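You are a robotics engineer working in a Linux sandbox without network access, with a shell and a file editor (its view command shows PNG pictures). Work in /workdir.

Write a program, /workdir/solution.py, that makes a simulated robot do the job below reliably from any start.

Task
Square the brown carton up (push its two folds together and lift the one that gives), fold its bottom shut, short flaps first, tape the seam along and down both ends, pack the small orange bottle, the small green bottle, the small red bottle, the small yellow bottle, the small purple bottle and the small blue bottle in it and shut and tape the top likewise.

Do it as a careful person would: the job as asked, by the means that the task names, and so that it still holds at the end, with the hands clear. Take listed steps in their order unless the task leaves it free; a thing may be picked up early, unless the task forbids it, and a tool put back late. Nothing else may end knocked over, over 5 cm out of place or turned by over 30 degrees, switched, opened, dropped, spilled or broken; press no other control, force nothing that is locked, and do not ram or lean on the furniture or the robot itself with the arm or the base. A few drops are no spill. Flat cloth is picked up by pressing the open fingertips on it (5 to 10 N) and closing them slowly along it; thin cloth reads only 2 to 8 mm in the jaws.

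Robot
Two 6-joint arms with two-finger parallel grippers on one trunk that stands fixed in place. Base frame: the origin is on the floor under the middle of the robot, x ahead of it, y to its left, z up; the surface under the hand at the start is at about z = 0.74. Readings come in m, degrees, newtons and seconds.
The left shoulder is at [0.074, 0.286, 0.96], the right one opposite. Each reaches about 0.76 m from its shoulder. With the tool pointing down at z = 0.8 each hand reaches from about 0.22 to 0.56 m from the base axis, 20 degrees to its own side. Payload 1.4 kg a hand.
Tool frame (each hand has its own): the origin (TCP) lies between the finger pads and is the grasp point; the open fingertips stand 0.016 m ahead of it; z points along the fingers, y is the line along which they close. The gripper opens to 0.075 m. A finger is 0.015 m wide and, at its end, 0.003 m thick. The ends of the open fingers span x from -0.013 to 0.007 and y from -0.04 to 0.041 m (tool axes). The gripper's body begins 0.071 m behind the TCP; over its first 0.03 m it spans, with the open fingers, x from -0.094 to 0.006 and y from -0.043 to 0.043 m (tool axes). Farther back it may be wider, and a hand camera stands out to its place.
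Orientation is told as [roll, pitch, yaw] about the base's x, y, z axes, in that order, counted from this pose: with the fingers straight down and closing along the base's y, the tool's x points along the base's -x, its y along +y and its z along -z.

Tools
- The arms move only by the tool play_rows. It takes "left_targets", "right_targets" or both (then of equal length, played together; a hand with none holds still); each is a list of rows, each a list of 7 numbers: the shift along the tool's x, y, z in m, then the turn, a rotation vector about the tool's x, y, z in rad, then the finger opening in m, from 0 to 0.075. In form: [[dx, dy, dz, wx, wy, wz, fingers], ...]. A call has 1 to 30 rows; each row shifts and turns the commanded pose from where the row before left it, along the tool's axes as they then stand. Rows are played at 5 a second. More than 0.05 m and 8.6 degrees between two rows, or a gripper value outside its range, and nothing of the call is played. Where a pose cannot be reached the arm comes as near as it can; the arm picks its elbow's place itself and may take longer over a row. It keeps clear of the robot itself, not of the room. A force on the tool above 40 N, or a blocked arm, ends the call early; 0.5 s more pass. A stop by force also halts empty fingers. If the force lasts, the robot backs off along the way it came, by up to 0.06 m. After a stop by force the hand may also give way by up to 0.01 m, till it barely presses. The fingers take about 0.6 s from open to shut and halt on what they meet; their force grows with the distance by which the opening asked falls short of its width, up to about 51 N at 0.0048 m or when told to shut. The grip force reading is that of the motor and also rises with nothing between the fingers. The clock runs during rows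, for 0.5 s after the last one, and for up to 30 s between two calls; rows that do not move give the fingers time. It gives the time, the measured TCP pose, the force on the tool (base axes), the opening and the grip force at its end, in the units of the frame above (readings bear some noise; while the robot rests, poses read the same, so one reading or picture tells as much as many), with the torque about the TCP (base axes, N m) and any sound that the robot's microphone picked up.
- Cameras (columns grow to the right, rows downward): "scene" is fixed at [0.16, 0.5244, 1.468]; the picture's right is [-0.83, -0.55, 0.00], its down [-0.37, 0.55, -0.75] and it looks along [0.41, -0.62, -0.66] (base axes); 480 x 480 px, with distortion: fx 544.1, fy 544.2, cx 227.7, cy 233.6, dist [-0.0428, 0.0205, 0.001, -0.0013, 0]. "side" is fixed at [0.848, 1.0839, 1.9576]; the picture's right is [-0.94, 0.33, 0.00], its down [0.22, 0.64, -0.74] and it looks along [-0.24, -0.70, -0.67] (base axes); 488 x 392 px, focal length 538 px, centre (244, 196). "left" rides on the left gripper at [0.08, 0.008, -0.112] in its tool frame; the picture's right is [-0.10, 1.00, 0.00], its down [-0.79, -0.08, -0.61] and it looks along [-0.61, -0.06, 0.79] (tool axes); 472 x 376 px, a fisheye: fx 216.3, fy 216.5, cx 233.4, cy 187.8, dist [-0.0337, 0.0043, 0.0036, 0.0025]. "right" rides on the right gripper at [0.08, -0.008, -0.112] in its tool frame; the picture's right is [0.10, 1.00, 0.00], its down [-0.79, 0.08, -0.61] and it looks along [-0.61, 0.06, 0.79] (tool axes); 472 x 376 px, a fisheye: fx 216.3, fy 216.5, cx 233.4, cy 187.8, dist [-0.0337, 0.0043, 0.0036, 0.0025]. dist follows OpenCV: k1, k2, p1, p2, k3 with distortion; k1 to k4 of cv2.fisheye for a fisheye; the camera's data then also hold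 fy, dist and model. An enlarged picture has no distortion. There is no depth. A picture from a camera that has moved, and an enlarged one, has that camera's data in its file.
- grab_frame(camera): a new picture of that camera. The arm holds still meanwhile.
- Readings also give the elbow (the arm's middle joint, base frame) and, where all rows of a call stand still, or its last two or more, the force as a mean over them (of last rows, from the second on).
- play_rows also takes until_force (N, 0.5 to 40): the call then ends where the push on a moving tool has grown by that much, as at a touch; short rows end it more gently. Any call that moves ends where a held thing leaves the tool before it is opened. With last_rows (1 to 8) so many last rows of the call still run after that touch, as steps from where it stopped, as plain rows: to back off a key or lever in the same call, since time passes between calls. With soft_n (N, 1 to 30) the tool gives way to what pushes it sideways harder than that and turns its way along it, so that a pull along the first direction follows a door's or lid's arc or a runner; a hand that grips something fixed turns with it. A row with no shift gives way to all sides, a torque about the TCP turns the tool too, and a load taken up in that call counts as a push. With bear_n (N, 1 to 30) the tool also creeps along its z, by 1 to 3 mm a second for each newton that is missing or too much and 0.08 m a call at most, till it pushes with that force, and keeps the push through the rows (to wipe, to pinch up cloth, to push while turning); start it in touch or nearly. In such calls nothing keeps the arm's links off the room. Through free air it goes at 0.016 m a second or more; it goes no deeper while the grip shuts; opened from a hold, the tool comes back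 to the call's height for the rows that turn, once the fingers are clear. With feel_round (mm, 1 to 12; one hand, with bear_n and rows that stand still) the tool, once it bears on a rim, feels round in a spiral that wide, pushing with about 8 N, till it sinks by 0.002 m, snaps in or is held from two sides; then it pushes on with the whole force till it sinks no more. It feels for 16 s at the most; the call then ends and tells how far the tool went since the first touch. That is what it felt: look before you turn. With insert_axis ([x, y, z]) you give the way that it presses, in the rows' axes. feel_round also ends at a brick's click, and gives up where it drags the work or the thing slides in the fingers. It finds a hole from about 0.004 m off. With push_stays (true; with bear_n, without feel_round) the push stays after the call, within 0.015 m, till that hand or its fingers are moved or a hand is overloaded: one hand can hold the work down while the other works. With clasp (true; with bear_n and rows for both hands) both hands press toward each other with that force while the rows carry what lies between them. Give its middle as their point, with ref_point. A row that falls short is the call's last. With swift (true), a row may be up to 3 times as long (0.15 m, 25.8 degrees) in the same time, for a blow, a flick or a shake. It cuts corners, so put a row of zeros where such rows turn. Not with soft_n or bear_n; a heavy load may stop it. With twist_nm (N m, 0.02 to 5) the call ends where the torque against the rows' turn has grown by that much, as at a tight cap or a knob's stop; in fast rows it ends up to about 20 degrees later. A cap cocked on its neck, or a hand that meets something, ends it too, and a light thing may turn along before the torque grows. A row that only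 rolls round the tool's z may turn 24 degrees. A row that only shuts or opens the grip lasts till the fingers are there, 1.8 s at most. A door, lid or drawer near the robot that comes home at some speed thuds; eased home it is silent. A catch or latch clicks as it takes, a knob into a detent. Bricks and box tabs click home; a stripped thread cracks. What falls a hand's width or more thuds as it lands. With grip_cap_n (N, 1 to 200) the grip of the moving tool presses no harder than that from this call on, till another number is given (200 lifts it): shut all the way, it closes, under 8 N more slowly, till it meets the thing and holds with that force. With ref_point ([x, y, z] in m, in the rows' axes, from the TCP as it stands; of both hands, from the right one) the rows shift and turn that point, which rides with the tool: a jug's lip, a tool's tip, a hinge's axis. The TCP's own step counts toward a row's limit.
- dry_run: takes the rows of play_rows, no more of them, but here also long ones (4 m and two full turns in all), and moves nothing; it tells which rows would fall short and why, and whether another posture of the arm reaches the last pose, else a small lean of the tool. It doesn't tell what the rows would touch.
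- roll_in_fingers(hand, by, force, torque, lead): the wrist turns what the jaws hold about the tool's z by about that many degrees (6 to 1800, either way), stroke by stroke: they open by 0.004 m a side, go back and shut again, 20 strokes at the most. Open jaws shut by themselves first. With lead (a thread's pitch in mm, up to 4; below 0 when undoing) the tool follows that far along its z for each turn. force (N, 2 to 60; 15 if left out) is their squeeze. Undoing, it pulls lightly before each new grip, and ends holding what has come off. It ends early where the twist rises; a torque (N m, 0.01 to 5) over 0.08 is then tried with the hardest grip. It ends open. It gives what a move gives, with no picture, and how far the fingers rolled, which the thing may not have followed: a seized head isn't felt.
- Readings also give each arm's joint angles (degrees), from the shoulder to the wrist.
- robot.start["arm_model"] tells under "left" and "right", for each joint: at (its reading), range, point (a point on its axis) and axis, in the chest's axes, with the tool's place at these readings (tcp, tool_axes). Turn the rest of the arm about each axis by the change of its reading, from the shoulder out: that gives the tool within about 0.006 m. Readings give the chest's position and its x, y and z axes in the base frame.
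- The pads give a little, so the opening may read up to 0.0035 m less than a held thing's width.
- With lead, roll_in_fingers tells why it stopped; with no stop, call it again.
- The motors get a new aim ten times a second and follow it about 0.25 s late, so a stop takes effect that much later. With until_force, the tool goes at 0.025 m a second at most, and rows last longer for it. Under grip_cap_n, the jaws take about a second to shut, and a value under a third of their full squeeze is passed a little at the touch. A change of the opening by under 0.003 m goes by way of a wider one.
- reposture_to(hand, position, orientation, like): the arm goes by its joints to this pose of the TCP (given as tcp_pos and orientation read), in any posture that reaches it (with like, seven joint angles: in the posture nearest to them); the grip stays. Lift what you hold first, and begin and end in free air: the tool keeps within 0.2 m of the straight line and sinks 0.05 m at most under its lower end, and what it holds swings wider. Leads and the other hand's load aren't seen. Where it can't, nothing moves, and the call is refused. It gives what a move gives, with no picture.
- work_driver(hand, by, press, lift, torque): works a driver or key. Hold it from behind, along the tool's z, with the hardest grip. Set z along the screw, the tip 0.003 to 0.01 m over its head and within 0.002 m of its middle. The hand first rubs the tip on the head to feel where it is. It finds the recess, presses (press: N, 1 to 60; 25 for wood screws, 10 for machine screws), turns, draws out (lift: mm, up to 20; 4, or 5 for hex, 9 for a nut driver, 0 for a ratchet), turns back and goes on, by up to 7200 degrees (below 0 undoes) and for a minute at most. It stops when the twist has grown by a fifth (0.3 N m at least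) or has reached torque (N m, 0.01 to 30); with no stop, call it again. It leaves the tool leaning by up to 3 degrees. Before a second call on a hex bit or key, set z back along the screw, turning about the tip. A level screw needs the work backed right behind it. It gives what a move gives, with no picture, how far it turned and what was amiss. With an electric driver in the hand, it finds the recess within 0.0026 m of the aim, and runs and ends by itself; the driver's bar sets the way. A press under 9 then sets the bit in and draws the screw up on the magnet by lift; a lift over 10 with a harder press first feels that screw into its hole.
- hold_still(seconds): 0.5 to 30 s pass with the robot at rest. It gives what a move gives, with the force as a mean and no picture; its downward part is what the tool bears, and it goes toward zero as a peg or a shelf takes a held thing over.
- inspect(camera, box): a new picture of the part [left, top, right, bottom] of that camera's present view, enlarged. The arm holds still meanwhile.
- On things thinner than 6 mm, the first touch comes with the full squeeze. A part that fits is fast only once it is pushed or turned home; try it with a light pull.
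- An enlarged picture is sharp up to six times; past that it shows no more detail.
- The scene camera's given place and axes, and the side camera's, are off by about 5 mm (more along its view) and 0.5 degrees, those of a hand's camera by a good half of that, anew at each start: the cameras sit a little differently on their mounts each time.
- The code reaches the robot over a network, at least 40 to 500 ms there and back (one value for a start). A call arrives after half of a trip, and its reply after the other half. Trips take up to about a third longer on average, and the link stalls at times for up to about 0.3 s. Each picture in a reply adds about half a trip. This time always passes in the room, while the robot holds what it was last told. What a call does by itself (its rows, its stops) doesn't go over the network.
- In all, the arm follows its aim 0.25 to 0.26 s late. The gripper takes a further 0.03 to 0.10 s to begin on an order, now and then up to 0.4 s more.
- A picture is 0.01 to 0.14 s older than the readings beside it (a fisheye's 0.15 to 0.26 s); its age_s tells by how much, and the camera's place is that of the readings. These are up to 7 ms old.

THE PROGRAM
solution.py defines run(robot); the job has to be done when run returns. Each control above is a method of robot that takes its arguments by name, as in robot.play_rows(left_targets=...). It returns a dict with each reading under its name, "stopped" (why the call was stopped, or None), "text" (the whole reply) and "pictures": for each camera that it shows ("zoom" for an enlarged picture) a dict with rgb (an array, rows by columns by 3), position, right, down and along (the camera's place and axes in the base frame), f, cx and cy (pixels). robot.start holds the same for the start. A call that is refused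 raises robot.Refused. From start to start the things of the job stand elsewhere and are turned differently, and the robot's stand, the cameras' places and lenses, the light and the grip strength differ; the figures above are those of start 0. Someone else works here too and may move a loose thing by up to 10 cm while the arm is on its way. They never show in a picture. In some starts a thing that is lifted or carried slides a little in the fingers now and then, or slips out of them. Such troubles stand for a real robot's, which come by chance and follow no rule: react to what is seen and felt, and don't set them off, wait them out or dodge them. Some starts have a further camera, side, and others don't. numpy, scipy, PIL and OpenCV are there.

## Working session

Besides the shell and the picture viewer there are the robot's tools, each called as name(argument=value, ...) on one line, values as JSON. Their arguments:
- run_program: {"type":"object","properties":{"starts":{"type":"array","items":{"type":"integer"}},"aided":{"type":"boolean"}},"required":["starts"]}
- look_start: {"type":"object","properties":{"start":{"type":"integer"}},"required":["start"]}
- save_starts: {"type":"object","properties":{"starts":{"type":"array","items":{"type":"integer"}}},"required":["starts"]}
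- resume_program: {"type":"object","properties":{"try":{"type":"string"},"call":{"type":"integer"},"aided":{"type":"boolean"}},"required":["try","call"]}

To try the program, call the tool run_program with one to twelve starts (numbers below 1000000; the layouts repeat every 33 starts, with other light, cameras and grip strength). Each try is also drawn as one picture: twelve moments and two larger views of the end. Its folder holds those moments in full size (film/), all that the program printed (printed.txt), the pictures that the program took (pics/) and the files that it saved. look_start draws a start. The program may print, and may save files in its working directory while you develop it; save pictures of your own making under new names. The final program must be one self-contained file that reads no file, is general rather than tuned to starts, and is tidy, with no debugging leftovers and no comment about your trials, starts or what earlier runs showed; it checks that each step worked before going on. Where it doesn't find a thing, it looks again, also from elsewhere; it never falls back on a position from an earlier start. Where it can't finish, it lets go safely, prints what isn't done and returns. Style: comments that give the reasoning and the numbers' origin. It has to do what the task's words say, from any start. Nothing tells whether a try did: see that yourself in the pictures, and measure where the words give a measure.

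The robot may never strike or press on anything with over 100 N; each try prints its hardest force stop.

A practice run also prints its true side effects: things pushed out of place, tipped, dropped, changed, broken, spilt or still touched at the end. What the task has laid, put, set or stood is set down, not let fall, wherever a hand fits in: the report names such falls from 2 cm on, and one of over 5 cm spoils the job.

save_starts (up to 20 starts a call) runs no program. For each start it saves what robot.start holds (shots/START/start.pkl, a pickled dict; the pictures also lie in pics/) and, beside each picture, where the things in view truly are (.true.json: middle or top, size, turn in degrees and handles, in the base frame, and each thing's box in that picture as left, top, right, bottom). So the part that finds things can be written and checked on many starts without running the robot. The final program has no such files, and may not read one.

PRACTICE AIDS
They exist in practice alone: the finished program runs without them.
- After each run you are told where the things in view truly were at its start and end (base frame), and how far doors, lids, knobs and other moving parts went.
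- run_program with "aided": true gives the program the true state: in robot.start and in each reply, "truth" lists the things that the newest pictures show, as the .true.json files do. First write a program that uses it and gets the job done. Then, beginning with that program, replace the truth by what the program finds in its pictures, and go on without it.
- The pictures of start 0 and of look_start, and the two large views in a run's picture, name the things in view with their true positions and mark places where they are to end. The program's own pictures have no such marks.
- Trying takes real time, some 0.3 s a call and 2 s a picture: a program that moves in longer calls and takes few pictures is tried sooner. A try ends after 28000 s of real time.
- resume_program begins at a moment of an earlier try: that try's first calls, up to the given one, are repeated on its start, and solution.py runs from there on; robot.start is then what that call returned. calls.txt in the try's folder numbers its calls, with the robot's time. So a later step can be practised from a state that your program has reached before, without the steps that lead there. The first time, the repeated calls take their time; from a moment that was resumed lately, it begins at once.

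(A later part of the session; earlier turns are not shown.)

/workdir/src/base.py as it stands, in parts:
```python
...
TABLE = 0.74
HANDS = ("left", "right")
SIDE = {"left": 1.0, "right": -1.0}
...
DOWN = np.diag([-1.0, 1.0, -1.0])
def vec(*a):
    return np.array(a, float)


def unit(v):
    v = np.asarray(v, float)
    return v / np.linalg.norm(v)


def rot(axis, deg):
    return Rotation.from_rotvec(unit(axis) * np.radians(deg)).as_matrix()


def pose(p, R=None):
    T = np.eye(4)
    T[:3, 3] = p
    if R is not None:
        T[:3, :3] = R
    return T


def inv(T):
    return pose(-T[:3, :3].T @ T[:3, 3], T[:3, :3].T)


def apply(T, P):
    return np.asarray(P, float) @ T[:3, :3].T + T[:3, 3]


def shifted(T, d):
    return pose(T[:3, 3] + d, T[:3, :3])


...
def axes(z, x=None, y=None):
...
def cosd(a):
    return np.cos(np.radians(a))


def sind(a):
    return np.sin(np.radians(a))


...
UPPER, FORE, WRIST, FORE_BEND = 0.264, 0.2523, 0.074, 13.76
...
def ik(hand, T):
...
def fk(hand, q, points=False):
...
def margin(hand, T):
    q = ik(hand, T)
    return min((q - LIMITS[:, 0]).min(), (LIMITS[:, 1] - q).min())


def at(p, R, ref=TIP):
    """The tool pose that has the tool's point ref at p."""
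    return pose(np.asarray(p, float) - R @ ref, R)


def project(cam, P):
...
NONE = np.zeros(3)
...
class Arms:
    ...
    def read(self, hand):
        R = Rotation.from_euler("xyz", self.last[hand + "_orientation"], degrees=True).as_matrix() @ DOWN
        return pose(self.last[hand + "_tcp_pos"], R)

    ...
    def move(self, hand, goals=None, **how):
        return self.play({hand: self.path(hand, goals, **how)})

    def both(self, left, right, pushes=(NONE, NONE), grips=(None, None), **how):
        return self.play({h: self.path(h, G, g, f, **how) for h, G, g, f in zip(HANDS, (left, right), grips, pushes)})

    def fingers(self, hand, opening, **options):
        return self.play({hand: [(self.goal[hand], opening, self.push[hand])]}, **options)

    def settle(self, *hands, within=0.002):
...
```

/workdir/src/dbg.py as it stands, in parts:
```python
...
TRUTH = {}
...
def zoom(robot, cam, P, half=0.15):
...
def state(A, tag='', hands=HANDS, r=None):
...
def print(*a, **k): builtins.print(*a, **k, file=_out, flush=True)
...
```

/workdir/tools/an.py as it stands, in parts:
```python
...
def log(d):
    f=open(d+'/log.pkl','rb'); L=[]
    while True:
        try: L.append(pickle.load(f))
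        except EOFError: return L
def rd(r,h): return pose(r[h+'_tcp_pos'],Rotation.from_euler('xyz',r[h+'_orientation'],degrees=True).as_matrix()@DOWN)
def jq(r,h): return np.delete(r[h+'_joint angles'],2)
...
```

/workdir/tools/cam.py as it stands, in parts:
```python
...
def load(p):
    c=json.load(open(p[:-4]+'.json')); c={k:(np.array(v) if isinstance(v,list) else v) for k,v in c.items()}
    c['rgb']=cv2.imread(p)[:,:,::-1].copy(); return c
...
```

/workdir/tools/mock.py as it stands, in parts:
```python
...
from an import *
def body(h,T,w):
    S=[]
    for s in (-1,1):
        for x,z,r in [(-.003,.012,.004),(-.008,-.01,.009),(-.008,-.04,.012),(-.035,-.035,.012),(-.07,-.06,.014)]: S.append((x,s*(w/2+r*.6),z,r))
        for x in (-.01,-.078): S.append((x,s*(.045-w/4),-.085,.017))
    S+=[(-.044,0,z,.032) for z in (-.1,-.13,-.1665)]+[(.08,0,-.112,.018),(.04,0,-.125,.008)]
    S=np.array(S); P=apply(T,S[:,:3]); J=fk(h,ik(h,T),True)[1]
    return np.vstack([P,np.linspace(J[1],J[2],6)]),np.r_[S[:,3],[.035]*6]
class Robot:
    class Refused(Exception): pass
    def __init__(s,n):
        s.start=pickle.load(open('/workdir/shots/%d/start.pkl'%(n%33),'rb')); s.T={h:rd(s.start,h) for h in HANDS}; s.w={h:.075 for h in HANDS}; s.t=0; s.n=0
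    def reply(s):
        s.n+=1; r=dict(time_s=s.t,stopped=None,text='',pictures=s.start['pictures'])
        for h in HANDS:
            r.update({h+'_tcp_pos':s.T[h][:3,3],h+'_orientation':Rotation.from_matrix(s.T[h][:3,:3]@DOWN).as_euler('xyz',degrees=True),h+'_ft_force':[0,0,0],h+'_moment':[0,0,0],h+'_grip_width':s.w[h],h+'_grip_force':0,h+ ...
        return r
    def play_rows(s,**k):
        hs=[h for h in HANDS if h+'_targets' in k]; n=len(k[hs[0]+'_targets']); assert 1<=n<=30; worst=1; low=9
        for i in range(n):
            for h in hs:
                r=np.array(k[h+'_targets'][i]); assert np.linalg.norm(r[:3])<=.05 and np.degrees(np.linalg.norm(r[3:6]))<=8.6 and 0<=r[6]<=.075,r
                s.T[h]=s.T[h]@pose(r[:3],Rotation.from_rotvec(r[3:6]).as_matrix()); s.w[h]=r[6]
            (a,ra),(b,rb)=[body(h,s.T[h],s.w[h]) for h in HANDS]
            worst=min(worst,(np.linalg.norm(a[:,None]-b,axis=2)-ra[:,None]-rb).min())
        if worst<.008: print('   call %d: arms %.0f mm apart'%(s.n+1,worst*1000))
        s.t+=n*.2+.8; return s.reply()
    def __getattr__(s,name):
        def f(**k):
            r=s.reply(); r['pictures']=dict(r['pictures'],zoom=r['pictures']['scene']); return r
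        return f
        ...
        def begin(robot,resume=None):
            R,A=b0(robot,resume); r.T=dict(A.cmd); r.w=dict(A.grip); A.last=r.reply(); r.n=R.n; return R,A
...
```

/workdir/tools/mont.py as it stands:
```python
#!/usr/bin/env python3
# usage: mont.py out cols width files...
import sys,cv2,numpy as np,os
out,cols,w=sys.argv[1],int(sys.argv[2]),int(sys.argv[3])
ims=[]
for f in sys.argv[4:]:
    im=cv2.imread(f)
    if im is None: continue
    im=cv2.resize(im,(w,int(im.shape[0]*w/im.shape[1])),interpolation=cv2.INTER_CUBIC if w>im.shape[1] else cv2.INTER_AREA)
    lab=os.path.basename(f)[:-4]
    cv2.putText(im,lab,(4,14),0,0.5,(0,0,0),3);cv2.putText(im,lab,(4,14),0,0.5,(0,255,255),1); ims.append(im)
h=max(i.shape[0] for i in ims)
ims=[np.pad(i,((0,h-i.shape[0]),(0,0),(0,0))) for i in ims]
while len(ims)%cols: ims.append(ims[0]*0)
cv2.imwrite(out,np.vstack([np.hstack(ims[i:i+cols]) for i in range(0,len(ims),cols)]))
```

resume_program(try="017_start26", call=15, aided=true)

```text
start 26: the program ran to its end; ended at 56 s after 23 calls; force stops 0; side effects: order carton front bottom is still touched; picture: runs/019_start26/film.png
truly, at the start (base frame, m): brown carton middle [0.453, 0.131, 0.742], turned -90.0 degrees; small orange bottle middle [0.37, -0.137, 0.793], turned -54.0 degrees; brown carton inside top [0.397, 0.131, 0.798], turned -90.0 degrees; small green bottle middle [0.567, -0.192, 0.793], turned -57.0 degrees; small red bottle middle [0.482, -0.103, 0.793], turned -4.0 degrees; small yellow bottle middle [0.449, -0.196, 0.793], turned 25.0 degrees; small purple bottle middle [0.359, -0.297, 0.793], turned -174.0 degrees; small blue bottle middle [0.421, -0.268, 0.793], turned 178.0 degrees; brown carton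 back bottom flap middle [0.363, 0.021, 0.749], turned to 0.0 degrees (shut 90.0, open 0.0); brown carton front bottom flap middle [0.363, 0.131, 0.742], turned to 0.0 degrees (shut 90.0, open 0.0); brown carton left bottom flap middle [0.366, 0.156, 0.748], turned to 0.0 degrees (shut 90.0, open 0.0); brown carton back wall middle [0.454, 0.021, 0.749], turned to 178.0 degrees (shut 90.0, open 0.0); brown carton left wall middle [0.453, 0.156, 0.748], turned to 2.0 degrees (shut 90.0, open 0.0); brown carton back top flap middle [0.545, 0.022, 0.749], turned to 0.0 degrees (shut 90.0, open 0.0); brown carton left top flap middle [0.54, 0.157, 0.748], turned to 0.0 degrees (shut 90.0, open 0.0); brown carton front top flap middle [0.544, 0.131, 0.742], turned to 0.0 degrees (shut 90.0, open 0.0)
truly, at the end (base frame, m): brown carton middle [0.476, 0.131, 0.742], turned -96.0 degrees; small orange bottle middle [0.37, -0.137, 0.793], turned -54.0 degrees; brown carton inside top [0.42, 0.137, 0.798], turned -96.0 degrees; small green bottle middle [0.567, -0.192, 0.793], turned -57.0 degrees; small red bottle middle [0.483, -0.102, 0.793], turned -4.0 degrees; small yellow bottle middle [0.449, -0.196, 0.793], turned 25.0 degrees; small purple bottle middle [0.359, -0.297, 0.793], turned -174.0 degrees; small blue bottle middle [0.421, -0.268, 0.793], turned 178.0 degrees; brown carton front bottom flap middle [0.386, 0.141, 0.742], turned to 0.1 degrees (shut 90.0, open 0.0); brown carton back bottom flap middle [0.387, 0.058, 0.84], turned to -50.1 degrees (shut 90.0, open 0.0); brown carton right bottom flap middle [0.376, 0.019, 0.778], turned to 0.0 degrees (shut 90.0, open 0.0); brown carton left bottom flap middle [0.394, 0.18, 0.781], turned to -0.0 degrees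 (shut 90.0, open 0.0); brown carton back wall middle [0.467, 0.049, 0.818], turned to 138.6 degrees (shut 90.0, open 0.0); brown carton right wall middle [0.463, 0.009, 0.779], turned to 41.4 degrees (shut 90.0, open 0.0); brown carton left wall middle [0.48, 0.171, 0.782], turned to 41.4 degrees (shut 90.0, open 0.0); brown carton front top flap middle [0.566, 0.121, 0.742], turned to 0.8 degrees (shut 90.0, open 0.0)
truly, parts that move: brown carton back bottom flap turns from 90 (shut) to 0 (open) degrees: 0 at the start, -91.3 to 0 on the way, -50.1 at the end; brown carton front bottom flap turns from 90 (shut) to 0 (open) degrees: 0 at the start, 0 to 1.9 on the way, 0.1 at the end; brown carton left bottom flap turns from 90 (shut) to 0 (open) degrees: 0 at the start, 0 to 0 on the way, -0 at the end; brown carton back wall turns from 90 (shut) to 0 (open) degrees: 178 at the start, 99.7 to 178 on the way, 138.6 at the end; brown carton left wall turns from 90 (shut) to 0 (open) degrees: 2 at the start, 2 to 80.3 on the way, 41.4 at the end; brown carton back top flap turns from 90 (shut) to 0 (open) degrees: 0 at the start, -0.4 to 0 on the way, -0.4 at the end; brown carton left top flap turns from 90 (shut) to 0 (open) degrees: 0 at the start, 0 to 0 on the way, 0 at the end; brown carton front top flap turns from 90 (shut) to 0 (open) degrees: 0 at the start, 0 to 0.8 on the way, 0.8 at the end
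```

```bash
cd /workdir; d=$(tools/last 1); cat $d/out.txt; python3 tools/mont.py a.png 3 520 $(ls $d/pics/*.png | tail -3)
```

```text
pin? #21 | l e(1 -1 1; -0 -0 -0) F(-1.4 1.1 1.3) w0.0 | r e(-0 -2 2; -1 -0 0) F(-1.4 -1.4 2.3) w59.7 | C [0.462, 0.133, 0.745] y-96 t2 bB-50 fT1 lw2
pin #22 | l e(8 -8 10; -1 -3 -1) F(-4.1 0.8 17.4) w0.0 | r e(1 -1 2; -0 -0 -0) F(-2.9 -3.3 6.7) w59.7 | C [0.474, 0.126, 0.743] y-99 t1 bB-53 fT1 lw2
w10 #25 | l e(9 -8 8; -1 -3 -0) F(-1.1 1.1 16.4) w0.0 | r e(5 -1 1; 1 -0 -2) F(-1.5 -1.6 -2.3) w2.7 | C [0.475, 0.13, 0.742] y-97 t0 bB-66 fT1 lw12
w20 #26 | l e(10 -8 8; -1 -3 -0) F(-1.2 1.1 15.3) w0.0 | r e(6 1 4; 1 -1 -2) F(-1.3 -2.1 -3.7) w2.7 | C [0.476, 0.13, 0.742] y-97 t0 bB-66 fT1 lw23
w35 #27 | l e(11 -8 9; -1 -3 -0) F(-1.6 1.8 16.5) w0.0 | r e(7 3 3; 2 -1 -2) F(-0.6 -1.8 -3.6) w2.7 | C [0.476, 0.13, 0.742] y-97 t0 bB-65 fT1 lw38
w50 #28 | l e(10 -10 9; -1 -3 -1) F(-3.2 1.5 17.5) w0.0 | r e(7 4 1; 2 -1 -2) F(0.4 -1.6 -4.6) w2.7 | C [0.476, 0.131, 0.742] y-97 t0 bB-65 fT1 lw53
w65 #29 | l e(11 -10 9; -1 -3 -1) F(-3.5 2.3 19.2) w0.0 | r e(7 4 -1; 2 -1 -2) F(0.3 -3.2 -5.6) w2.7 | C [0.476, 0.131, 0.742] y-96 t1 bB-65 fT1 lw67
w80 #30 | l e(11 -10 9; -2 -3 -1) F(-4.2 2.7 17.2) w0.0 | r e(8 1 -2; 2 0 -2) F(-0.2 -5.5 -3.9) w2.6 | C [0.476, 0.131, 0.742] y-96 t0 bB-66 fT1 lw80
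      > the left forearm leant on something, up to 17 N
held #34 | l e(11 -10 9; -2 -3 -1) F(-2.9 1.4 19.0) w0.0 | r e(8 1 -2; 2 0 -2) F(1.4 -8.3 -3.3) w2.6 | C [0.476, 0.131, 0.742] y-96 t0 bB-66 fT1 lw80 rT1
      > the left forearm leant on something, up to 6 N
b65 #35 | l e(13 -7 10; -1 -3 -1) F(-3.4 2.1 13.8) w0.0 | r e(5 4 -0; 2 -1 -2) F(1.4 0.7 -2.1) w2.6 | C [0.476, 0.131, 0.744] y-96 t2 bB-67 fB2 fT1 lw68 rT1
      > the left forearm leant on something, up to 7 N
b50 #36 | l e(13 -7 10; -1 -3 -1) F(-2.1 1.4 13.3) w0.0 | r e(6 3 1; 2 -0 -2) F(1.8 2.3 -1.8) w2.7 | C [0.476, 0.131, 0.743] y-96 t1 bB-67 fB2 fT1 lw53 rT1
released #38 | l e(13 -7 10; -1 -3 -1) F(-2.4 0.8 12.0) w0.0 | r e(6 3 1; 1 -1 0) F(1.1 1.0 -0.2) w50.5 | C [0.476, 0.131, 0.742] y-96 t0 bB-50 fT1 lw41 rT1
```

View /workdir/v/a.png

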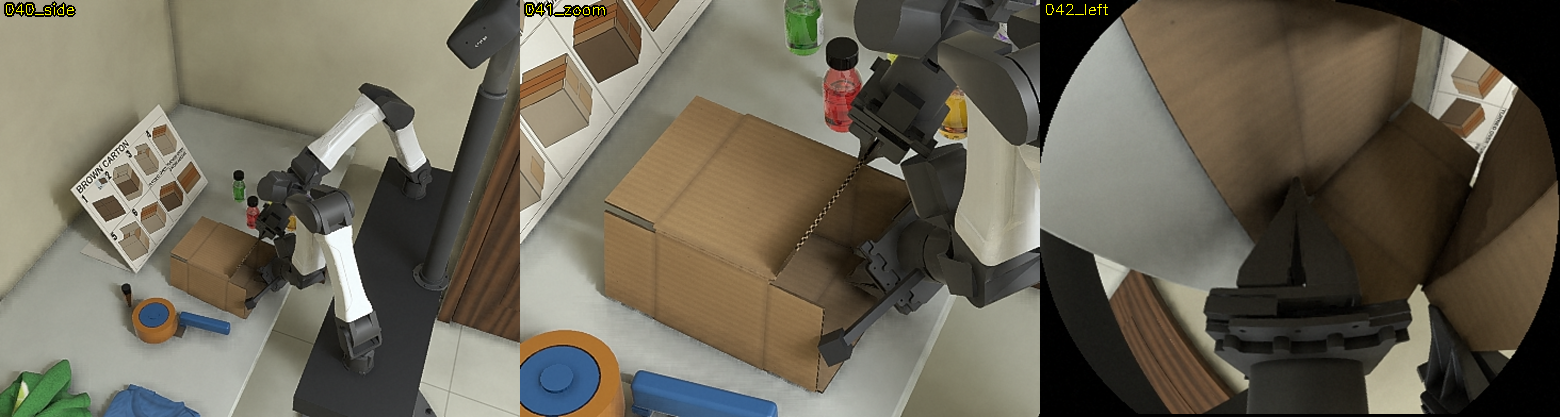

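```bash
cd /workdir; cat tools/mont.py; ls a.png && mv a.png v/a.png
cat > tools/show <<'E'
#!/bin/bash
# show N [cols] [width] [rundir]: last N pictures of the last run -> v/a.png
d=${4:-$(/workdir/tools/last 1)}; python3 /workdir/tools/mont.py /workdir/v/a.png ${2:-3} ${3:-440} $(ls $d/pics/*.png | tail -$1)
E
chmod +x tools/show
```

```text
#!/usr/bin/env python3
# usage: mont.py out cols width files...
import sys,cv2,numpy as np,os
out,cols,w=sys.argv[1],int(sys.argv[2]),int(sys.argv[3])
ims=[]
for f in sys.argv[4:]:
    im=cv2.imread(f)
    if im is None: continue
    im=cv2.resize(im,(w,int(im.shape[0]*w/im.shape[1])),interpolation=cv2.INTER_CUBIC if w>im.shape[1] else cv2.INTER_AREA)
    lab=os.path.basename(f)[:-4]
    cv2.putText(im,lab,(4,14),0,0.5,(0,0,0),3);cv2.putText(im,lab,(4,14),0,0.5,(0,255,255),1); ims.append(im)
h=max(i.shape[0] for i in ims)
ims=[np.pad(i,((0,h-i.shape[0]),(0,0),(0,0))) for i in ims]
while len(ims)%cols: ims.append(ims[0]*0)
cv2.imwrite(out,np.vstack([np.hstack(ims[i:i+cols]) for i in range(0,len(ims),cols)]))
a.png
```

View /workdir/v/a.png

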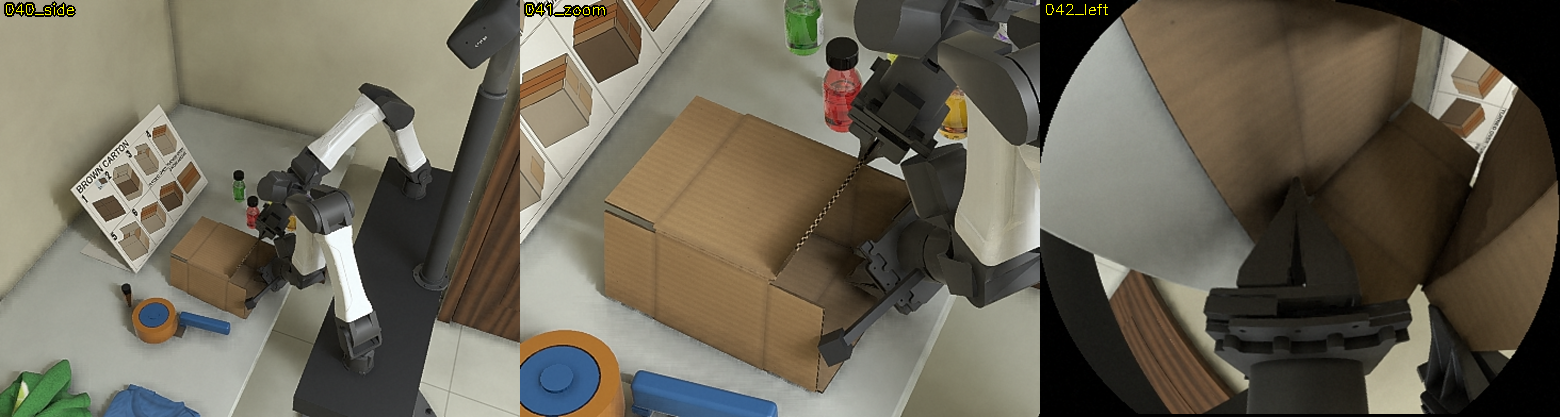

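```bash
cd /workdir
cat > src/e9.py <<'E'

def frame():
    c = TRUTH['brown carton']; return pose(vec(*c['centre'][:2], TABLE), rot(Z, c['yaw']))
def run(robot):
    robot, A = begin(robot, (19, 38))
    u, v = frame()[:3, 0], frame()[:3, 1]
    P = lambda a, b, z: apply(frame(), vec(a, b, z))
    A.both(shifted(A.goal['left'], -0.07 * v + 0.04 * Z), shifted(A.goal['right'], 0.05 * Z + 0.03 * u - 0.025 * v))
    RL = rot(u, 10) @ rot(v, -48) @ axes(-Z, x=-v)
    RR = rot(u, 10) @ rot(v, 33) @ axes(-Z, x=-v)
    a0 = TRUTH['brown carton left wall']['now']
    e = lambda a: vec(cosd(a), 0, sind(a))
    C = frame()
    tip = lambda a: apply(C, vec(0.08, 0, 0.0035) + 0.11 * e(a) + 0.007 * e(a - 90) - 0.014 * e(max(a, 72)))
    A.both([at(P(-0.06, -0.16, 0.1), RL), at(P(-0.12, -0.08, 0.09), RL), at(P(-0.10, 0, 0.025), RL)], at(tip(a0) + 0.02 * u + 0.05 * Z, RR), grips=(0, 0))
    TL = at(P(-0.095, 0, 0.003), RL)
    A.both(TL, at(tip(a0) + 0.015 * u, RR), (-2 * Z, NONE), speed=0.04); state(A, 'down')
    C = shifted(C, -0.009 * u)
    A.both(TL, at(tip(a0), RR), (-2 * Z, -2 * u), speed=0.03); state(A, 'in')
    for a in np.linspace(a0, 120, 6)[1:]:
        d = u * (0.16 + 0.11 * cosd(a)) + Z * 0.11 * sind(a); f = d * 0.5 * min(1, (a - a0) / a0) / (0.0176 * sind(a))
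        A.both(TL, at(tip(a), RR), ((f @ u) * u * 0.5 - 2 * Z, -f), speed=0.05); state(A, 'w%d' % a)
    A.both(TL, at(tip(124), RR), (NONE, -10 * Z), speed=0.05); state(A, 'w')
    A.move('left', [shifted(TL, -0.05 * u + 0.04 * Z), shifted(TL, -0.12 * u + 0.15 * Z)])
    for a in (135, 150, 165, 178):
        A.move('right', at(tip(a), RR), push=-0.6 / 0.096 / -cosd(a) * Z, speed=0.05); state(A, 'w%d' % a, ['right'])
    zoom(robot, 'side', P(0, 0, 0.05), 0.2)
    A.last = robot.hold_still(seconds=1)
    A.move('right', [at(tip(a), RR) for a in range(170, 85, -10)], speed=0.06); state(A, 'up', ['right'])
    A.move('right', at(tip(88) + 0.03 * u, RR), speed=0.06); state(A, 'free', [])
    A.last = robot.hold_still(seconds=5); state(A, 'later', [])
    zoom(robot, 'side', P(0, 0, 0.05), 0.2)
E
tools/mk base.py dbg.py e9.py; python3 tools/mock.py 26
```

```text
   limit left [-21.  76.  -6. 110.  44. -39.]
mock 26 ok 34 s 59 calls
```

resume_program(try="019_start26", call=38, aided=true)

```text
start 26: the program ran to its end; ended at 98 s after 22 calls; force stops 0; side effects: none; picture: runs/020_start26/film.png
truly, at the start (base frame, m): brown carton middle [0.453, 0.131, 0.742], turned -90.0 degrees; small orange bottle middle [0.37, -0.137, 0.793], turned -54.0 degrees; brown carton inside top [0.397, 0.131, 0.798], turned -90.0 degrees; small green bottle middle [0.567, -0.192, 0.793], turned -57.0 degrees; small red bottle middle [0.482, -0.103, 0.793], turned -4.0 degrees; small yellow bottle middle [0.449, -0.196, 0.793], turned 25.0 degrees; small purple bottle middle [0.359, -0.297, 0.793], turned -174.0 degrees; small blue bottle middle [0.421, -0.268, 0.793], turned 178.0 degrees; brown carton back bottom flap middle [0.363, 0.021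, 0.749], turned to 0.0 degrees (shut 90.0, open 0.0); brown carton front bottom flap middle [0.363, 0.131, 0.742], turned to 0.0 degrees (shut 90.0, open 0.0); brown carton left bottom flap middle [0.366, 0.156, 0.748], turned to 0.0 degrees (shut 90.0, open 0.0); brown carton back wall middle [0.454, 0.021, 0.749], turned to 178.0 degrees (shut 90.0, open 0.0); brown carton left wall middle [0.453, 0.156, 0.748], turned to 2.0 degrees (shut 90.0, open 0.0); brown carton back top flap middle [0.545, 0.022, 0.749], turned to 0.0 degrees (shut 90.0, open 0.0); brown carton left top flap middle [0.54, 0.157, 0.748], turned to 0.0 degrees (shut 90.0, open 0.0); brown carton front top flap middle [0.544, 0.131, 0.742], turned to 0.0 degrees (shut 90.0, open 0.0)
truly, at the end (base frame, m): brown carton middle [0.452, 0.215, 0.742], turned -102.0 degrees; small orange bottle middle [0.37, -0.137, 0.793], turned -54.0 degrees; brown carton inside top [0.397, 0.226, 0.798], turned -102.0 degrees; small green bottle middle [0.567, -0.192, 0.793], turned -57.0 degrees; small red bottle middle [0.483, -0.101, 0.793], turned -12.0 degrees; small yellow bottle middle [0.449, -0.196, 0.793], turned 25.0 degrees; small purple bottle middle [0.359, -0.297, 0.793], turned -174.0 degrees; small blue bottle middle [0.421, -0.268, 0.793], turned 178.0 degrees; brown carton right wall middle [0.424, 0.083, 0.754], turned to 13.0 degrees (shut 90.0, open 0.0); brown carton back wall middle [0.43, 0.11, 0.77], turned to 167.0 degrees (shut 90.0, open 0.0); brown carton right top flap middle [0.509, 0.065, 0.755], turned to 0.9 degrees (shut 90.0, open 0.0); brown carton back top flap middle [0.518, 0.091, 0.771], turned to -0.4 degrees (shut 90.0, open 0.0); blue tape gun middle [0.539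, 0.33, 0.769], turned 3.0 degrees; brown carton back bottom flap middle [0.351, 0.127, 0.792], turned to -49.8 degrees (shut 90.0, open 0.0); brown carton right bottom flap middle [0.339, 0.102, 0.754], turned to 0.0 degrees (shut 90.0, open 0.0); brown carton left wall middle [0.458, 0.241, 0.758], turned to 13.0 degrees (shut 90.0, open 0.0)
truly, parts that move: brown carton back bottom flap turns from 90 (shut) to 0 (open) degrees: 0 at the start, -91.3 to 0 on the way, -49.8 at the end; brown carton front bottom flap turns from 90 (shut) to 0 (open) degrees: 0 at the start, 0 to 1.9 on the way, 0.1 at the end; brown carton left bottom flap turns from 90 (shut) to 0 (open) degrees: 0 at the start, 0 to 0 on the way, -0 at the end; brown carton back wall turns from 90 (shut) to 0 (open) degrees: 178 at the start, 99.7 to 178 on the way, 167 at the end; brown carton left wall turns from 90 (shut) to 0 (open) degrees: 2 at the start, 2 to 80.3 on the way, 13 at the end; brown carton back top flap turns from 90 (shut) to 0 (open) degrees: 0 at the start, -0.4 to 0 on the way, -0.4 at the end; brown carton left top flap turns from 90 (shut) to 0 (open) degrees: 0 at the start, -0.2 to 0 on the way, -0.2 at the end; brown carton front top flap turns from 90 (shut) to 0 (open) degrees: 0 at the start, 0 to 0.8 on the way, 0.7 at the end
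```

```bash
cd /workdir; cat $(tools/last 1)/out.txt; tools/show 2 2
```

```text
down #41 | l e(-1 -0 19; -1 2 1) F(-2.4 3.3 10.9) w0.0 | r e(8 4 14; 1 -2 0) F(-0.1 0.3 4.7) w0.0 | C [0.445, 0.145, 0.742] y-93 t0 bB-50 fT1 lw40 rT1 | G [0.532, 0.315, 0.773] y7 t6
in #42 | l e(-1 -0 19; -2 2 1) F(-2.7 2.6 11.5) w0.0 | r e(5 9 12; 2 -2 1) F(-1.7 -0.8 1.7) w0.0 | C [0.445, 0.155, 0.742] y-93 t0 bB-50 fT1 lw40 rT1 | G [0.532, 0.315, 0.773] y7 t6
w55 #43 | l e(-0 -2 20; -2 2 2) F(-1.6 2.7 11.0) w0.0 | r e(2 9 6; 2 -1 1) F(-0.7 -0.8 -0.5) w0.0 | C [0.444, 0.177, 0.742] y-92 t0 bB-50 fT1 lw40 rT1 | G [0.532, 0.315, 0.773] y7 t6
w71 #44 | l e(-0 -3 20; -3 2 2) F(-1.1 3.5 10.5) w0.0 | r e(-2 14 3; 2 -1 1) F(-1.6 -0.9 -0.1) w0.0 | C [0.444, 0.178, 0.742] y-92 t0 bB-50 fT1 lw40 rT1 | G [0.532, 0.315, 0.773] y7 t6
w87 #45 | l e(0 -4 20; -3 2 2) F(-1.0 3.2 9.0) w0.0 | r e(-3 14 1; 2 -1 1) F(-2.6 -2.1 0.2) w0.0 | C [0.444, 0.178, 0.742] y-92 t0 bB-50 fT1 lw40 rT1 | G [0.532, 0.315, 0.773] y7 t6
w103 #46 | l e(-0 -4 20; -3 2 2) F(-1.9 3.0 11.5) w0.0 | r e(-5 9 -3; 1 -0 1) F(-1.8 -1.7 -0.6) w0.0 | C [0.444, 0.178, 0.742] y-92 t0 bB-50 fT1 lw40 rT1 | G [0.532, 0.315, 0.773] y7 t6
w120 #47 | l e(0 -4 20; -3 2 2) F(-0.9 3.3 10.5) w0.0 | r e(-3 6 -4; 1 0 1) F(-4.0 -2.4 1.6) w0.0 | C [0.444, 0.179, 0.742] y-92 t0 bB-50 fT1 lw38 rT1 | G [0.532, 0.315, 0.773] y7 t6
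w #48 | l e(0 -3 21; -3 2 2) F(-2.2 2.0 10.1) w0.0 | r e(-15 -24 -44; -8 4 -1) F(0.7 -0.6 0.5) w0.0 | C [0.437, 0.176, 0.749] y-95 t5 bB-50 fT1 lw15 rT1 | G [0.532, 0.315, 0.773] y7 t6
   limit left [-24.  61.  42.  99.  45. -43.]
w135 #50 | r e(-18 -33 -47; -10 5 -1) F(-2.1 -2.6 0.8) w0.0 | C [0.437, 0.18, 0.742] y-96 t0 bB-50 fT1 lw7 rT1
w150 #51 | r e(-18 -29 -37; -8 4 -1) F(-2.1 -2.3 2.1) w0.0 | C [0.441, 0.2, 0.743] y-98 t1 bB-50 fT1 lw2 rT1
w165 #52 | r e(-9 -24 -15; -6 3 -1) F(-3.6 -5.4 6.8) w0.0 | C [0.449, 0.218, 0.744] y-97 t2 bB-50 fT1 lw2 rT1
w178 #53 | r e(-7 -22 4; -5 3 -1) F(-4.3 -8.4 12.6) w0.0 | C [0.453, 0.224, 0.744] y-97 t2 bB-50 fT1 lw2 rT1
up #57 | r e(-3 -2 -6; -1 1 0) F(1.8 1.3 0.0) w0.0 | C [0.452, 0.215, 0.742] y-102 t0 bB-50 fT1 lw13 rT1
free #58 | C [0.452, 0.215, 0.742] y-102 t0 bB-50 fT1 lw13 rT1
later #59 | C [0.452, 0.215, 0.742] y-102 t0 bB-50 fT1 lw13 rT1
```

View /workdir/v/a.png

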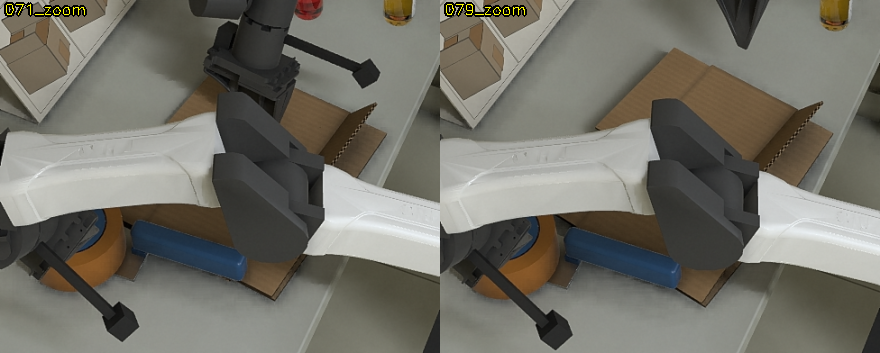

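```bash
cd /workdir/tools; cat > ov.py <<'E'
"""overlay of the sphere model on a picture: ov.py rundir call pic [pic...]"""
from an import *
from mock import body
def overlay(d,n,f,scale=2):
    r=[l for l in log(d) if l['n']<=n and 'left_tcp_pos' in l['reply']][-1]['reply']
    c=load(f); im=cv2.resize(c['rgb'][:,:,::-1],None,fx=scale,fy=scale,interpolation=cv2.INTER_CUBIC); im=(255*(im/255.)**.7).astype(np.uint8)
    for h in HANDS:
        P,R=body(h,rd(r,h),r[h+'_grip_width'])
        for p,k in zip(P,R):
            q=project(c,p)*scale; cv2.circle(im,(int(q[0]),int(q[1])),int(scale*c['f']*k/np.linalg.norm(p-c['position'])),(0,255,0) if h=='left' else (0,0,255),1)
    return im,r
if __name__=='__main__':
    d=glob.glob('/workdir/runs/%s*'%sys.argv[1])[0]
    ims=[overlay(d,int(a.split(':')[0]),glob.glob(d+'/pics/%s*.png'%a.split(':')[1])[0]) for a in sys.argv[2:]]
    r=ims[0][1]
    for h in HANDS: print(h,jq(r,h),fk(h,jq(r,h),True)[1],rd(r,h)[:3,3])
    cv2.imwrite('/workdir/v/a.png',np.hstack([cv2.resize(i,(i.shape[1]*760//i.shape[0],760)) for i,_ in ims]))
E
python3 ov.py 019 31:041 31:040
```

```text
left [ 41.8  34.  150.6 -54.2  93.6 -64.9] [[0.075 0.287 0.96 ]
 [0.185 0.188 1.179]
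 [0.215 0.162 0.93 ]
 [0.257 0.124 0.882]] [0.374 0.087 0.761]
right [ 52.6  26.5  99.   18.7  95.6 -37.4] [[ 0.072 -0.284  0.96 ]
 [ 0.144 -0.191  1.196]
 [ 0.286 -0.004  1.103]
 [ 0.312  0.03   1.043]] [0.387 0.058 0.891]
```

View /workdir/v/a.png

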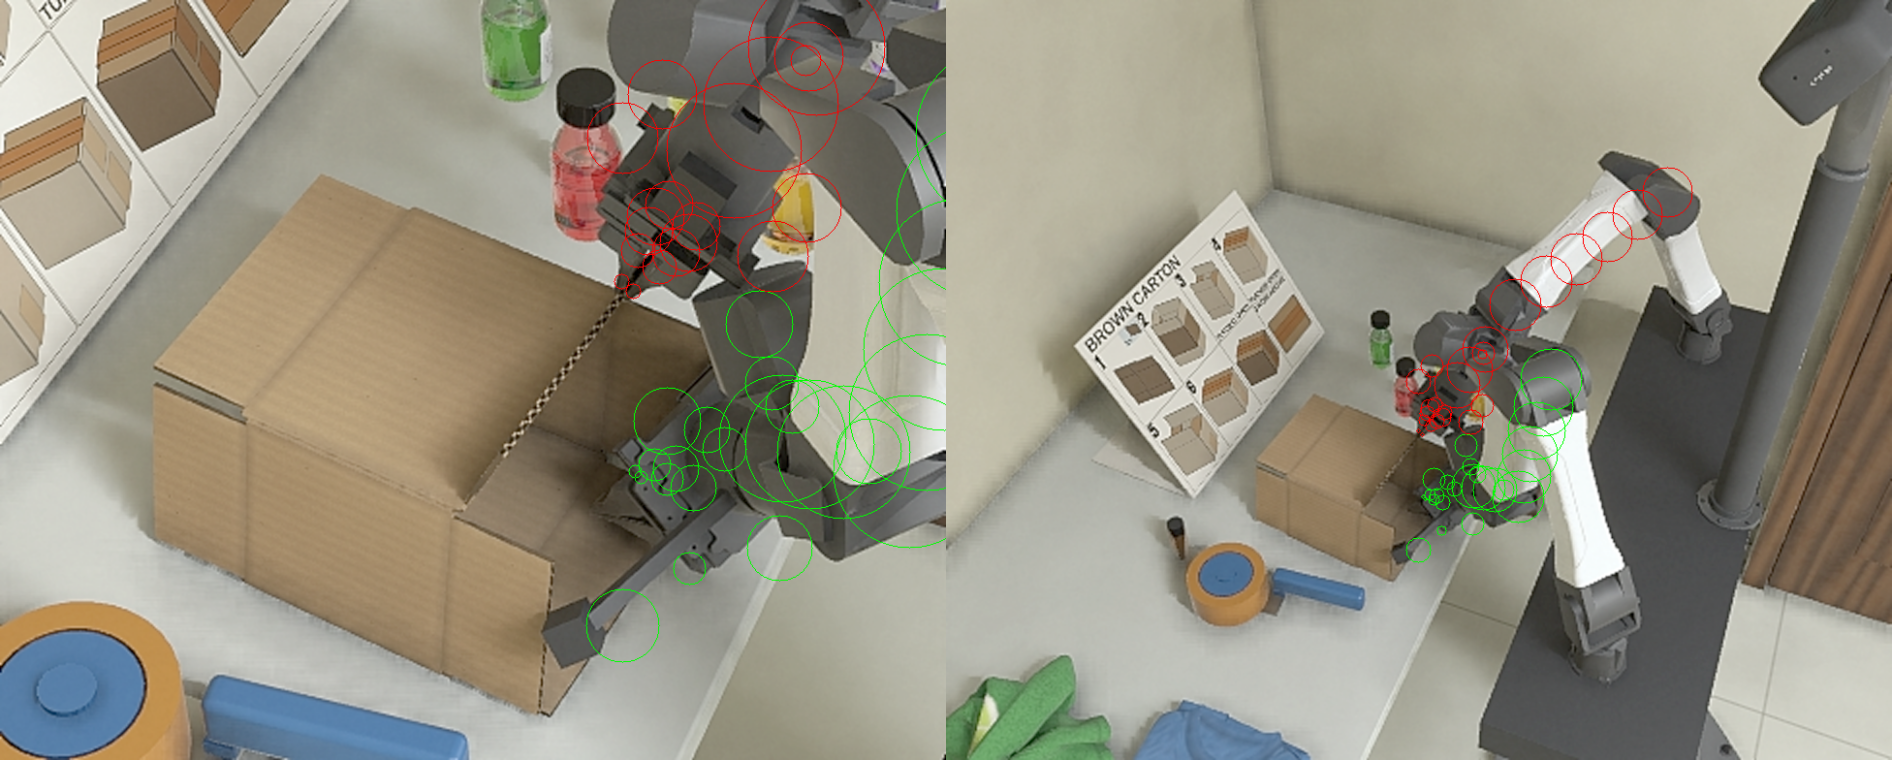

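```bash
cd /workdir/tools
python3 - <<'E'
s=open('/workdir/src/base.py').read()
s=s.replace('''def at(p, R''','''def body(hand, T, opening=0.0):
    """Balls (centres, radii) that cover the hand and the arm."""
    balls = [(-0.044, 0, z, 0.031) for z in (-0.11, -0.14, -0.17)] + [(0.08, 0.008 * SIDE[hand], -0.112, 0.016)]
    balls += [(x, 0, -0.122, 0.008) for x in (0.02, 0.05)]
    for s in (-1, 1):
        for x, z, r in ((-0.003, 0.012, 0.004), (-0.005, -0.01, 0.008), (-0.007, -0.04, 0.012), (-0.03, -0.035, 0.011), (-0.06, -0.058, 0.012)):
            balls.append((x, s * (opening / 2 + 0.5 * r), z, r))
        balls += [(x, s * 0.036, -0.085, 0.016) for x in (-0.01, -0.044, -0.078)]
    balls = np.array(balls)
    shoulder, elbow, wrist, centre = fk(hand, ik(hand, T), True)[1]
    across = unit(np.cross(shoulder - vec(0.06, 0.3 * SIDE[hand], 0.96), Z))
    knee = elbow + 0.06 * rot(across, 90 - FORE_BEND) @ unit(wrist - elbow)
    motor = centre + 0.058 * np.cross(across, unit(centre - wrist))
    arm = np.vstack([np.linspace(wrist, motor, 3)[1:], np.linspace(wrist, knee, 6), np.linspace(elbow, shoulder, 5)])
    return np.vstack([apply(T, balls[:, :3]), arm]), np.r_[balls[:, 3], np.full(len(arm), 0.036)]


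def at(p, R''')
open('/workdir/src/base.py','w').write(s)
s=open('mock.py').read()
i=s.index('def body'); j=s.index('class Robot'); open('mock.py','w').write(s[:i]+s[j:])
s=open('ov.py').read().replace('from mock import body\n',''); open('ov.py','w').write(s)
E
cat > t.py <<'E'
from an import *
ims=[]
for n,cam in ((7,'side'),(20,'scene'),(28,'scene'),(3,'side'),(31,'side'),(32,'scene')):
    r=pickle.load(open('/workdir/shots/%d/start.pkl'%n,'rb')); c=r['pictures'].get(cam)
    if c is None: continue
    T=rd(r,'right'); m=project(c,apply(T,vec(-.04,0,-.16))); s=420/(c['f']*0.42/np.linalg.norm(T[:3,3]-c['position']))
    im=cv2.warpAffine(c['rgb'][:,:,::-1].copy(),np.array([[s,0,210-s*m[0]],[0,s,210-s*m[1]]]),(420,420),flags=cv2.INTER_CUBIC); im=(255*(im/255.)**.6).astype(np.uint8)
    for p,k in zip(*body('right',T,.075)):
        q=(project(c,p)-m)*s+210; cv2.circle(im,(int(q[0]),int(q[1])),int(s*c['f']*k/np.linalg.norm(p-c['position'])),(0,0,255),1)
    ims.append(im)
cv2.imwrite('/workdir/v/a.png',np.hstack(ims[:4]))
E
python3 t.py
```

```text
(no output)
```

View /workdir/v/a.png

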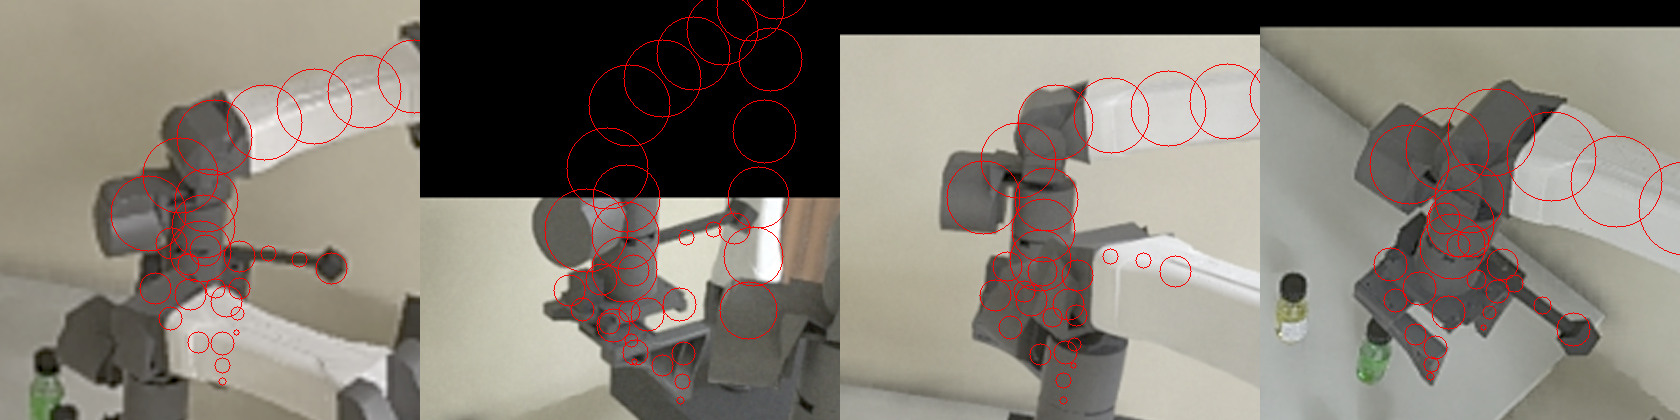

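```bash
cd /workdir/tools; python3 - <<'E'
s=open('/workdir/src/base.py').read()
s=s.replace("centre + 0.058 *","centre + 0.066 *").replace("(x, s * 0.036, -0.085, 0.016)","(x, s * (0.045 - opening / 4), -0.085, 0.016)")
s=s.replace('''def at(p, R''','''def tool(back, left, yaw):
    """The tool's axes when it is turned by yaw and its wrist then leans back (to the robot) and to the left."""
    return Rotation.from_rotvec(np.radians([-left, -back, 0])).as_matrix() @ rot(Z, yaw) @ DOWN


def room(balls, solids):
    """The least distance between balls and boxes (pose, half sizes)."""
    least = 1.0
    for T, half in solids:
        d = np.abs(apply(inv(T), balls[0])) - half
        least = min(least, (np.linalg.norm(np.maximum(d, 0), axis=1) + np.minimum(d.max(1), 0) - balls[1]).min())
    return least


def apart(a, b):
    return (np.linalg.norm(a[0][:, None] - b[0], axis=2) - a[1][:, None] - b[1]).min()


def at(p, R''')
open('/workdir/src/base.py','w').write(s)
E
cat > opt.py <<'E'
from an import *
TAB=(pose(vec(.7,0,.64)),vec(.5,1,.1)); PLATE=(pose(vec(0,0,.88)),vec(.125,.45,.013))
def lying(F,a,back=0):
    S=[]; e=vec(cosd(a),0,sind(a)); A=vec(-.08,0,.0035); B=vec(.08,0,.0035); R=rot(Y,-a)
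    S.append((F@pose(vec(0,0,.002)),vec(.08,.118,.002)))
    for p,s in ((A,1),(B,-1)): S.append((F@pose(p+.055*e+s*.002*R[:,2],R),vec(.055,.114,.002)))
    m=vec(0,0,.0055)+.11*e
    S.append((F@pose(m+.0275*Y),vec(.08,.0905,.002)))
    R=rot(X,-back); S.append((F@pose(m-.063*Y-.0275*R[:,1],R),vec(.0765,.0275,.002)))
    return S
def standing(K,short=(0,0),long=(0,0)):
    """K: origin mid of the top rim, x along the seam"""
    S=[(K@pose(vec(0,0,-.1)),vec(.0835,.0585,.097))]
    for s,a in zip((-1,1),short): R=rot(Y,-s*a); S.append((K@pose(vec(s*.08,0,-.004)+R@vec(s*.002,0,.0275),R),vec(.002,.0515,.0275)))
    for s,a in zip((-1,1),long): R=rot(X,s*a); S.append((K@pose(vec(0,s*.055,0)+R@vec(0,s*.002,.0275),R),vec(.0765,.002,.0275)))
    return S
def notip(b,r=.009): k=(b[1]>r)|(np.arange(len(b[1]))<6); return b[0][k],b[1][k]
def measure(frames):
    """frames: (TL,wl,TR,wr,solids[,extra balls of left]) -> worst joint margin, arm gap, thing gap"""
    out={}
    def put(k,v,i): 
        if v<out.get(k,(1e9,))[0]: out[k]=(round(float(v),1),i)
    for i,f in enumerate(frames):
        B={}
        for h,T,w in (('left',f[0],f[1]),('right',f[2],f[3])):
            if T is None: continue
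            B[h]=body(h,T,w); put(h[0]+'j',margin(h,T),i); put(h[0]+'c',1000*room(notip(B[h]),f[4]+[TAB,PLATE]),i)
        if len(B)==2: put('aa',1000*apart(B['left'],B['right']),i)
        if len(f)>5:
            if 'right' in B: put('ag',1000*room(B['right'],f[5]),i)
    return out
def score(m):
    v=np.array([x[0]/{'j':12,'c':12,'a':25,'g':15}[k[1]] for k,x in m.items()]); return -np.log(np.exp(-3*np.clip(v,-50,9)).sum())/3
def search(f,x0,sig,n=400,seed=0,extra=lambda x:0):
    rng=np.random.default_rng(seed); x=np.array(x0,float); sig=np.array(sig,float); best=score(measure(f(x)))+extra(x)
    for i in range(n):
        y=x+sig*rng.normal(size=len(x))*(rng.random(len(x))<.4)*rng.choice([1,.4,.15]); s=score(measure(f(y)))+extra(y)
        if s>best: x,best=y,s
    print(x.round(3),round(best,2),measure(f(x)),flush=True); return x
E
cat > t.py <<'E'
from opt import *
def f(p):
    fr=[]
    for x,y in ((.44,.03),(.44,.14),(.53,.03),(.53,.14)):
        F=pose(vec(x,y,.74),rot(Z,p[8])); u,v=F[:3,0],F[:3,1]; W=rot(Z,p[8]+90)
        TL=at(apply(F,vec(p[0],-.09,.004)),W@tool(*p[1:4]))
        for a in (2,30,75,115):
            RG=rot(u,90-p[4])@rot(v,p[5]+(p[6]-p[5])*a/115)@axes(-Z,x=u*sg)
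            TR=at(apply(F,vec(p[7]-.11+.11*cosd(a),-.063-.022*cosd(p[4]),.005+.11*sind(a)+.022*sind(p[4]))),RG)
            fr.append((TL,0,None,0,lying(F,a,p[4])[1:]))
            fr.append((TL,0,TR,0,[]))
        fr.append((TL,0,None,0,lying(F,2,50)[1:]))
    return fr
sg=1
for yaw in (-90,-30):
    search(f,[.05,45,20,yaw,75,20,50,.165,-90],[0,10,10,20,8,10,10,0,10],n=250,extra=lambda p:-max(0,p[5]-20)/20)
E
time python3 t.py
```

```text
[   0.05    45.266   30.833 -109.663   90.567   19.279   53.456    0.165  -80.664] 0.8 {'lj': (22.1, 17), 'lc': (9.9, 33), 'rj': (28.5, 23), 'rc': (31.0, 34), 'aa': (55.2, 28)}
[  0.05   48.507  33.893 -95.079  84.575  14.728  46.656   0.165 -74.833] 0.71 {'lj': (21.0, 17), 'lc': (9.0, 33), 'rj': (27.6, 32), 'rc': (31.0, 34), 'aa': (40.9, 1)}
real	0m11.552s
user	0m11.692s
sys	0m0.036s
```

```bash
cd /workdir; cat > src/e8.py <<'E'

def frame():
    c = TRUTH['brown carton']; return pose(vec(*c['centre'][:2], TABLE), rot(Z, c['yaw']))
def run(robot):
    robot, A = begin(robot, (17, 15))
    F = frame(); u, v = F[:3, 0], F[:3, 1]
    P = lambda a, b, z: apply(F, vec(a, b, z))
    robot.hold_still(seconds=3)
    R = A.goal['left'][:3, :3]
    RP = F[:3, :3] @ rot(Z, 90) @ tool(45, 30, -105)
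    RG = lambda a: rot(u, 10) @ rot(v, np.interp(a, [0, 115, 176], [12, 45, 30])) @ axes(-Z, x=u)
    A.both(at(P(0.125, -0.125, 0.06), R), at(A.tip('right'), A.goal['right'][:3, :3]))
    A.both(at(P(0.06, -0.15, 0.06), RP), shifted(A.goal['right'], 0.08 * Z + 0.02 * u))
    A.both(at(P(0.05, -0.13, 0.025), RP), at(P(0.175, -0.085, 0.085), RG(0)), grips=(0, 0.065))
    A.move('left', at(P(0.05, -0.093, 0.015), RP), speed=0.08); A.settle('left'); state(A, 'pin?')
    A.move('left', at(P(0.05, -0.093, 0.002), RP), push=-10 * Z, speed=0.04); state(A, 'pin')
    F = frame()
    A.move('right', at(P(0.16, -0.075, 0.025), RG(0)), speed=0.08); A.settle('right')
    A.fingers('right', 0)
    p0 = A.tip('right'); A.goal['left'] = at(A.tip('left'), RP); state(A, 'grip')
    e = lambda a: u * cosd(a) + Z * sind(a)
    G = lambda a: at(p0 + 0.11 * (e(a) - e(2)), RG(a))
    for a in (15, 40, 65, 90, 115):
        f = 4 * e(a + 90)
        A.both(None, G(a), (-4 * Z - 2 * max(f[2], 0) * Z - (f @ u) * u * 0.5, f), speed=0.05); state(A, 'w%d' % a)
    A.both(None, G(120), (NONE, -8 * Z), speed=0.05); state(A, 'w')
    A.move('left', [shifted(A.goal['left'], 0.012 * Z), shifted(A.goal['left'], 0.03 * Z - 0.07 * v - 0.03 * u), shifted(A.goal['left'], 0.12 * Z - 0.08 * v - 0.15 * u)]); state(A, 'out')
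    for a in (135, 150, 165, 176):
        A.move('right', G(a), push=-0.55 / 0.11 / -cosd(a) * Z, speed=0.05); state(A, 'w%d' % a, ['right'])
    zoom(robot, 'side', P(0, 0, 0.05), 0.2)
    A.move('right', [G(a) for a in range(170, 85, -10)], speed=0.06); state(A, 'up', ['right'])
    A.fingers('right', 0.06); A.last = robot.hold_still(seconds=2); state(A, 'released', [])
    A.move('right', shifted(A.goal['right'], 0.06 * Z + 0.06 * u - 0.01 * v)); state(A, 'free', [])
    zoom(robot, 'side', P(0, 0, 0.05), 0.2)
E
tools/mk base.py dbg.py e8.py; python3 tools/mock.py 26
```

```text
   limit left [  45.   69.  161. -104.   95.  -68.]
   limit left [  45.   69.  161. -104.   95.  -68.]
   call 31: arms -4 mm apart
   limit left [  45.   69.  161. -104.   95.  -68.]
   call 32: arms -18 mm apart
   limit left [  45.   69.  161. -104.   95.  -68.]
   call 33: arms -22 mm apart
   limit left [  45.   69.  161. -104.   95.  -68.]
   call 34: arms -13 mm apart
   limit left [  45.   69.  161. -104.   95.  -68.]
   call 35: arms 3 mm apart
   limit left [   8.  169.  189. -228.   66.  -90.]
   call 36: arms 4 mm apart
mock 26 ok 49 s 47 calls
```

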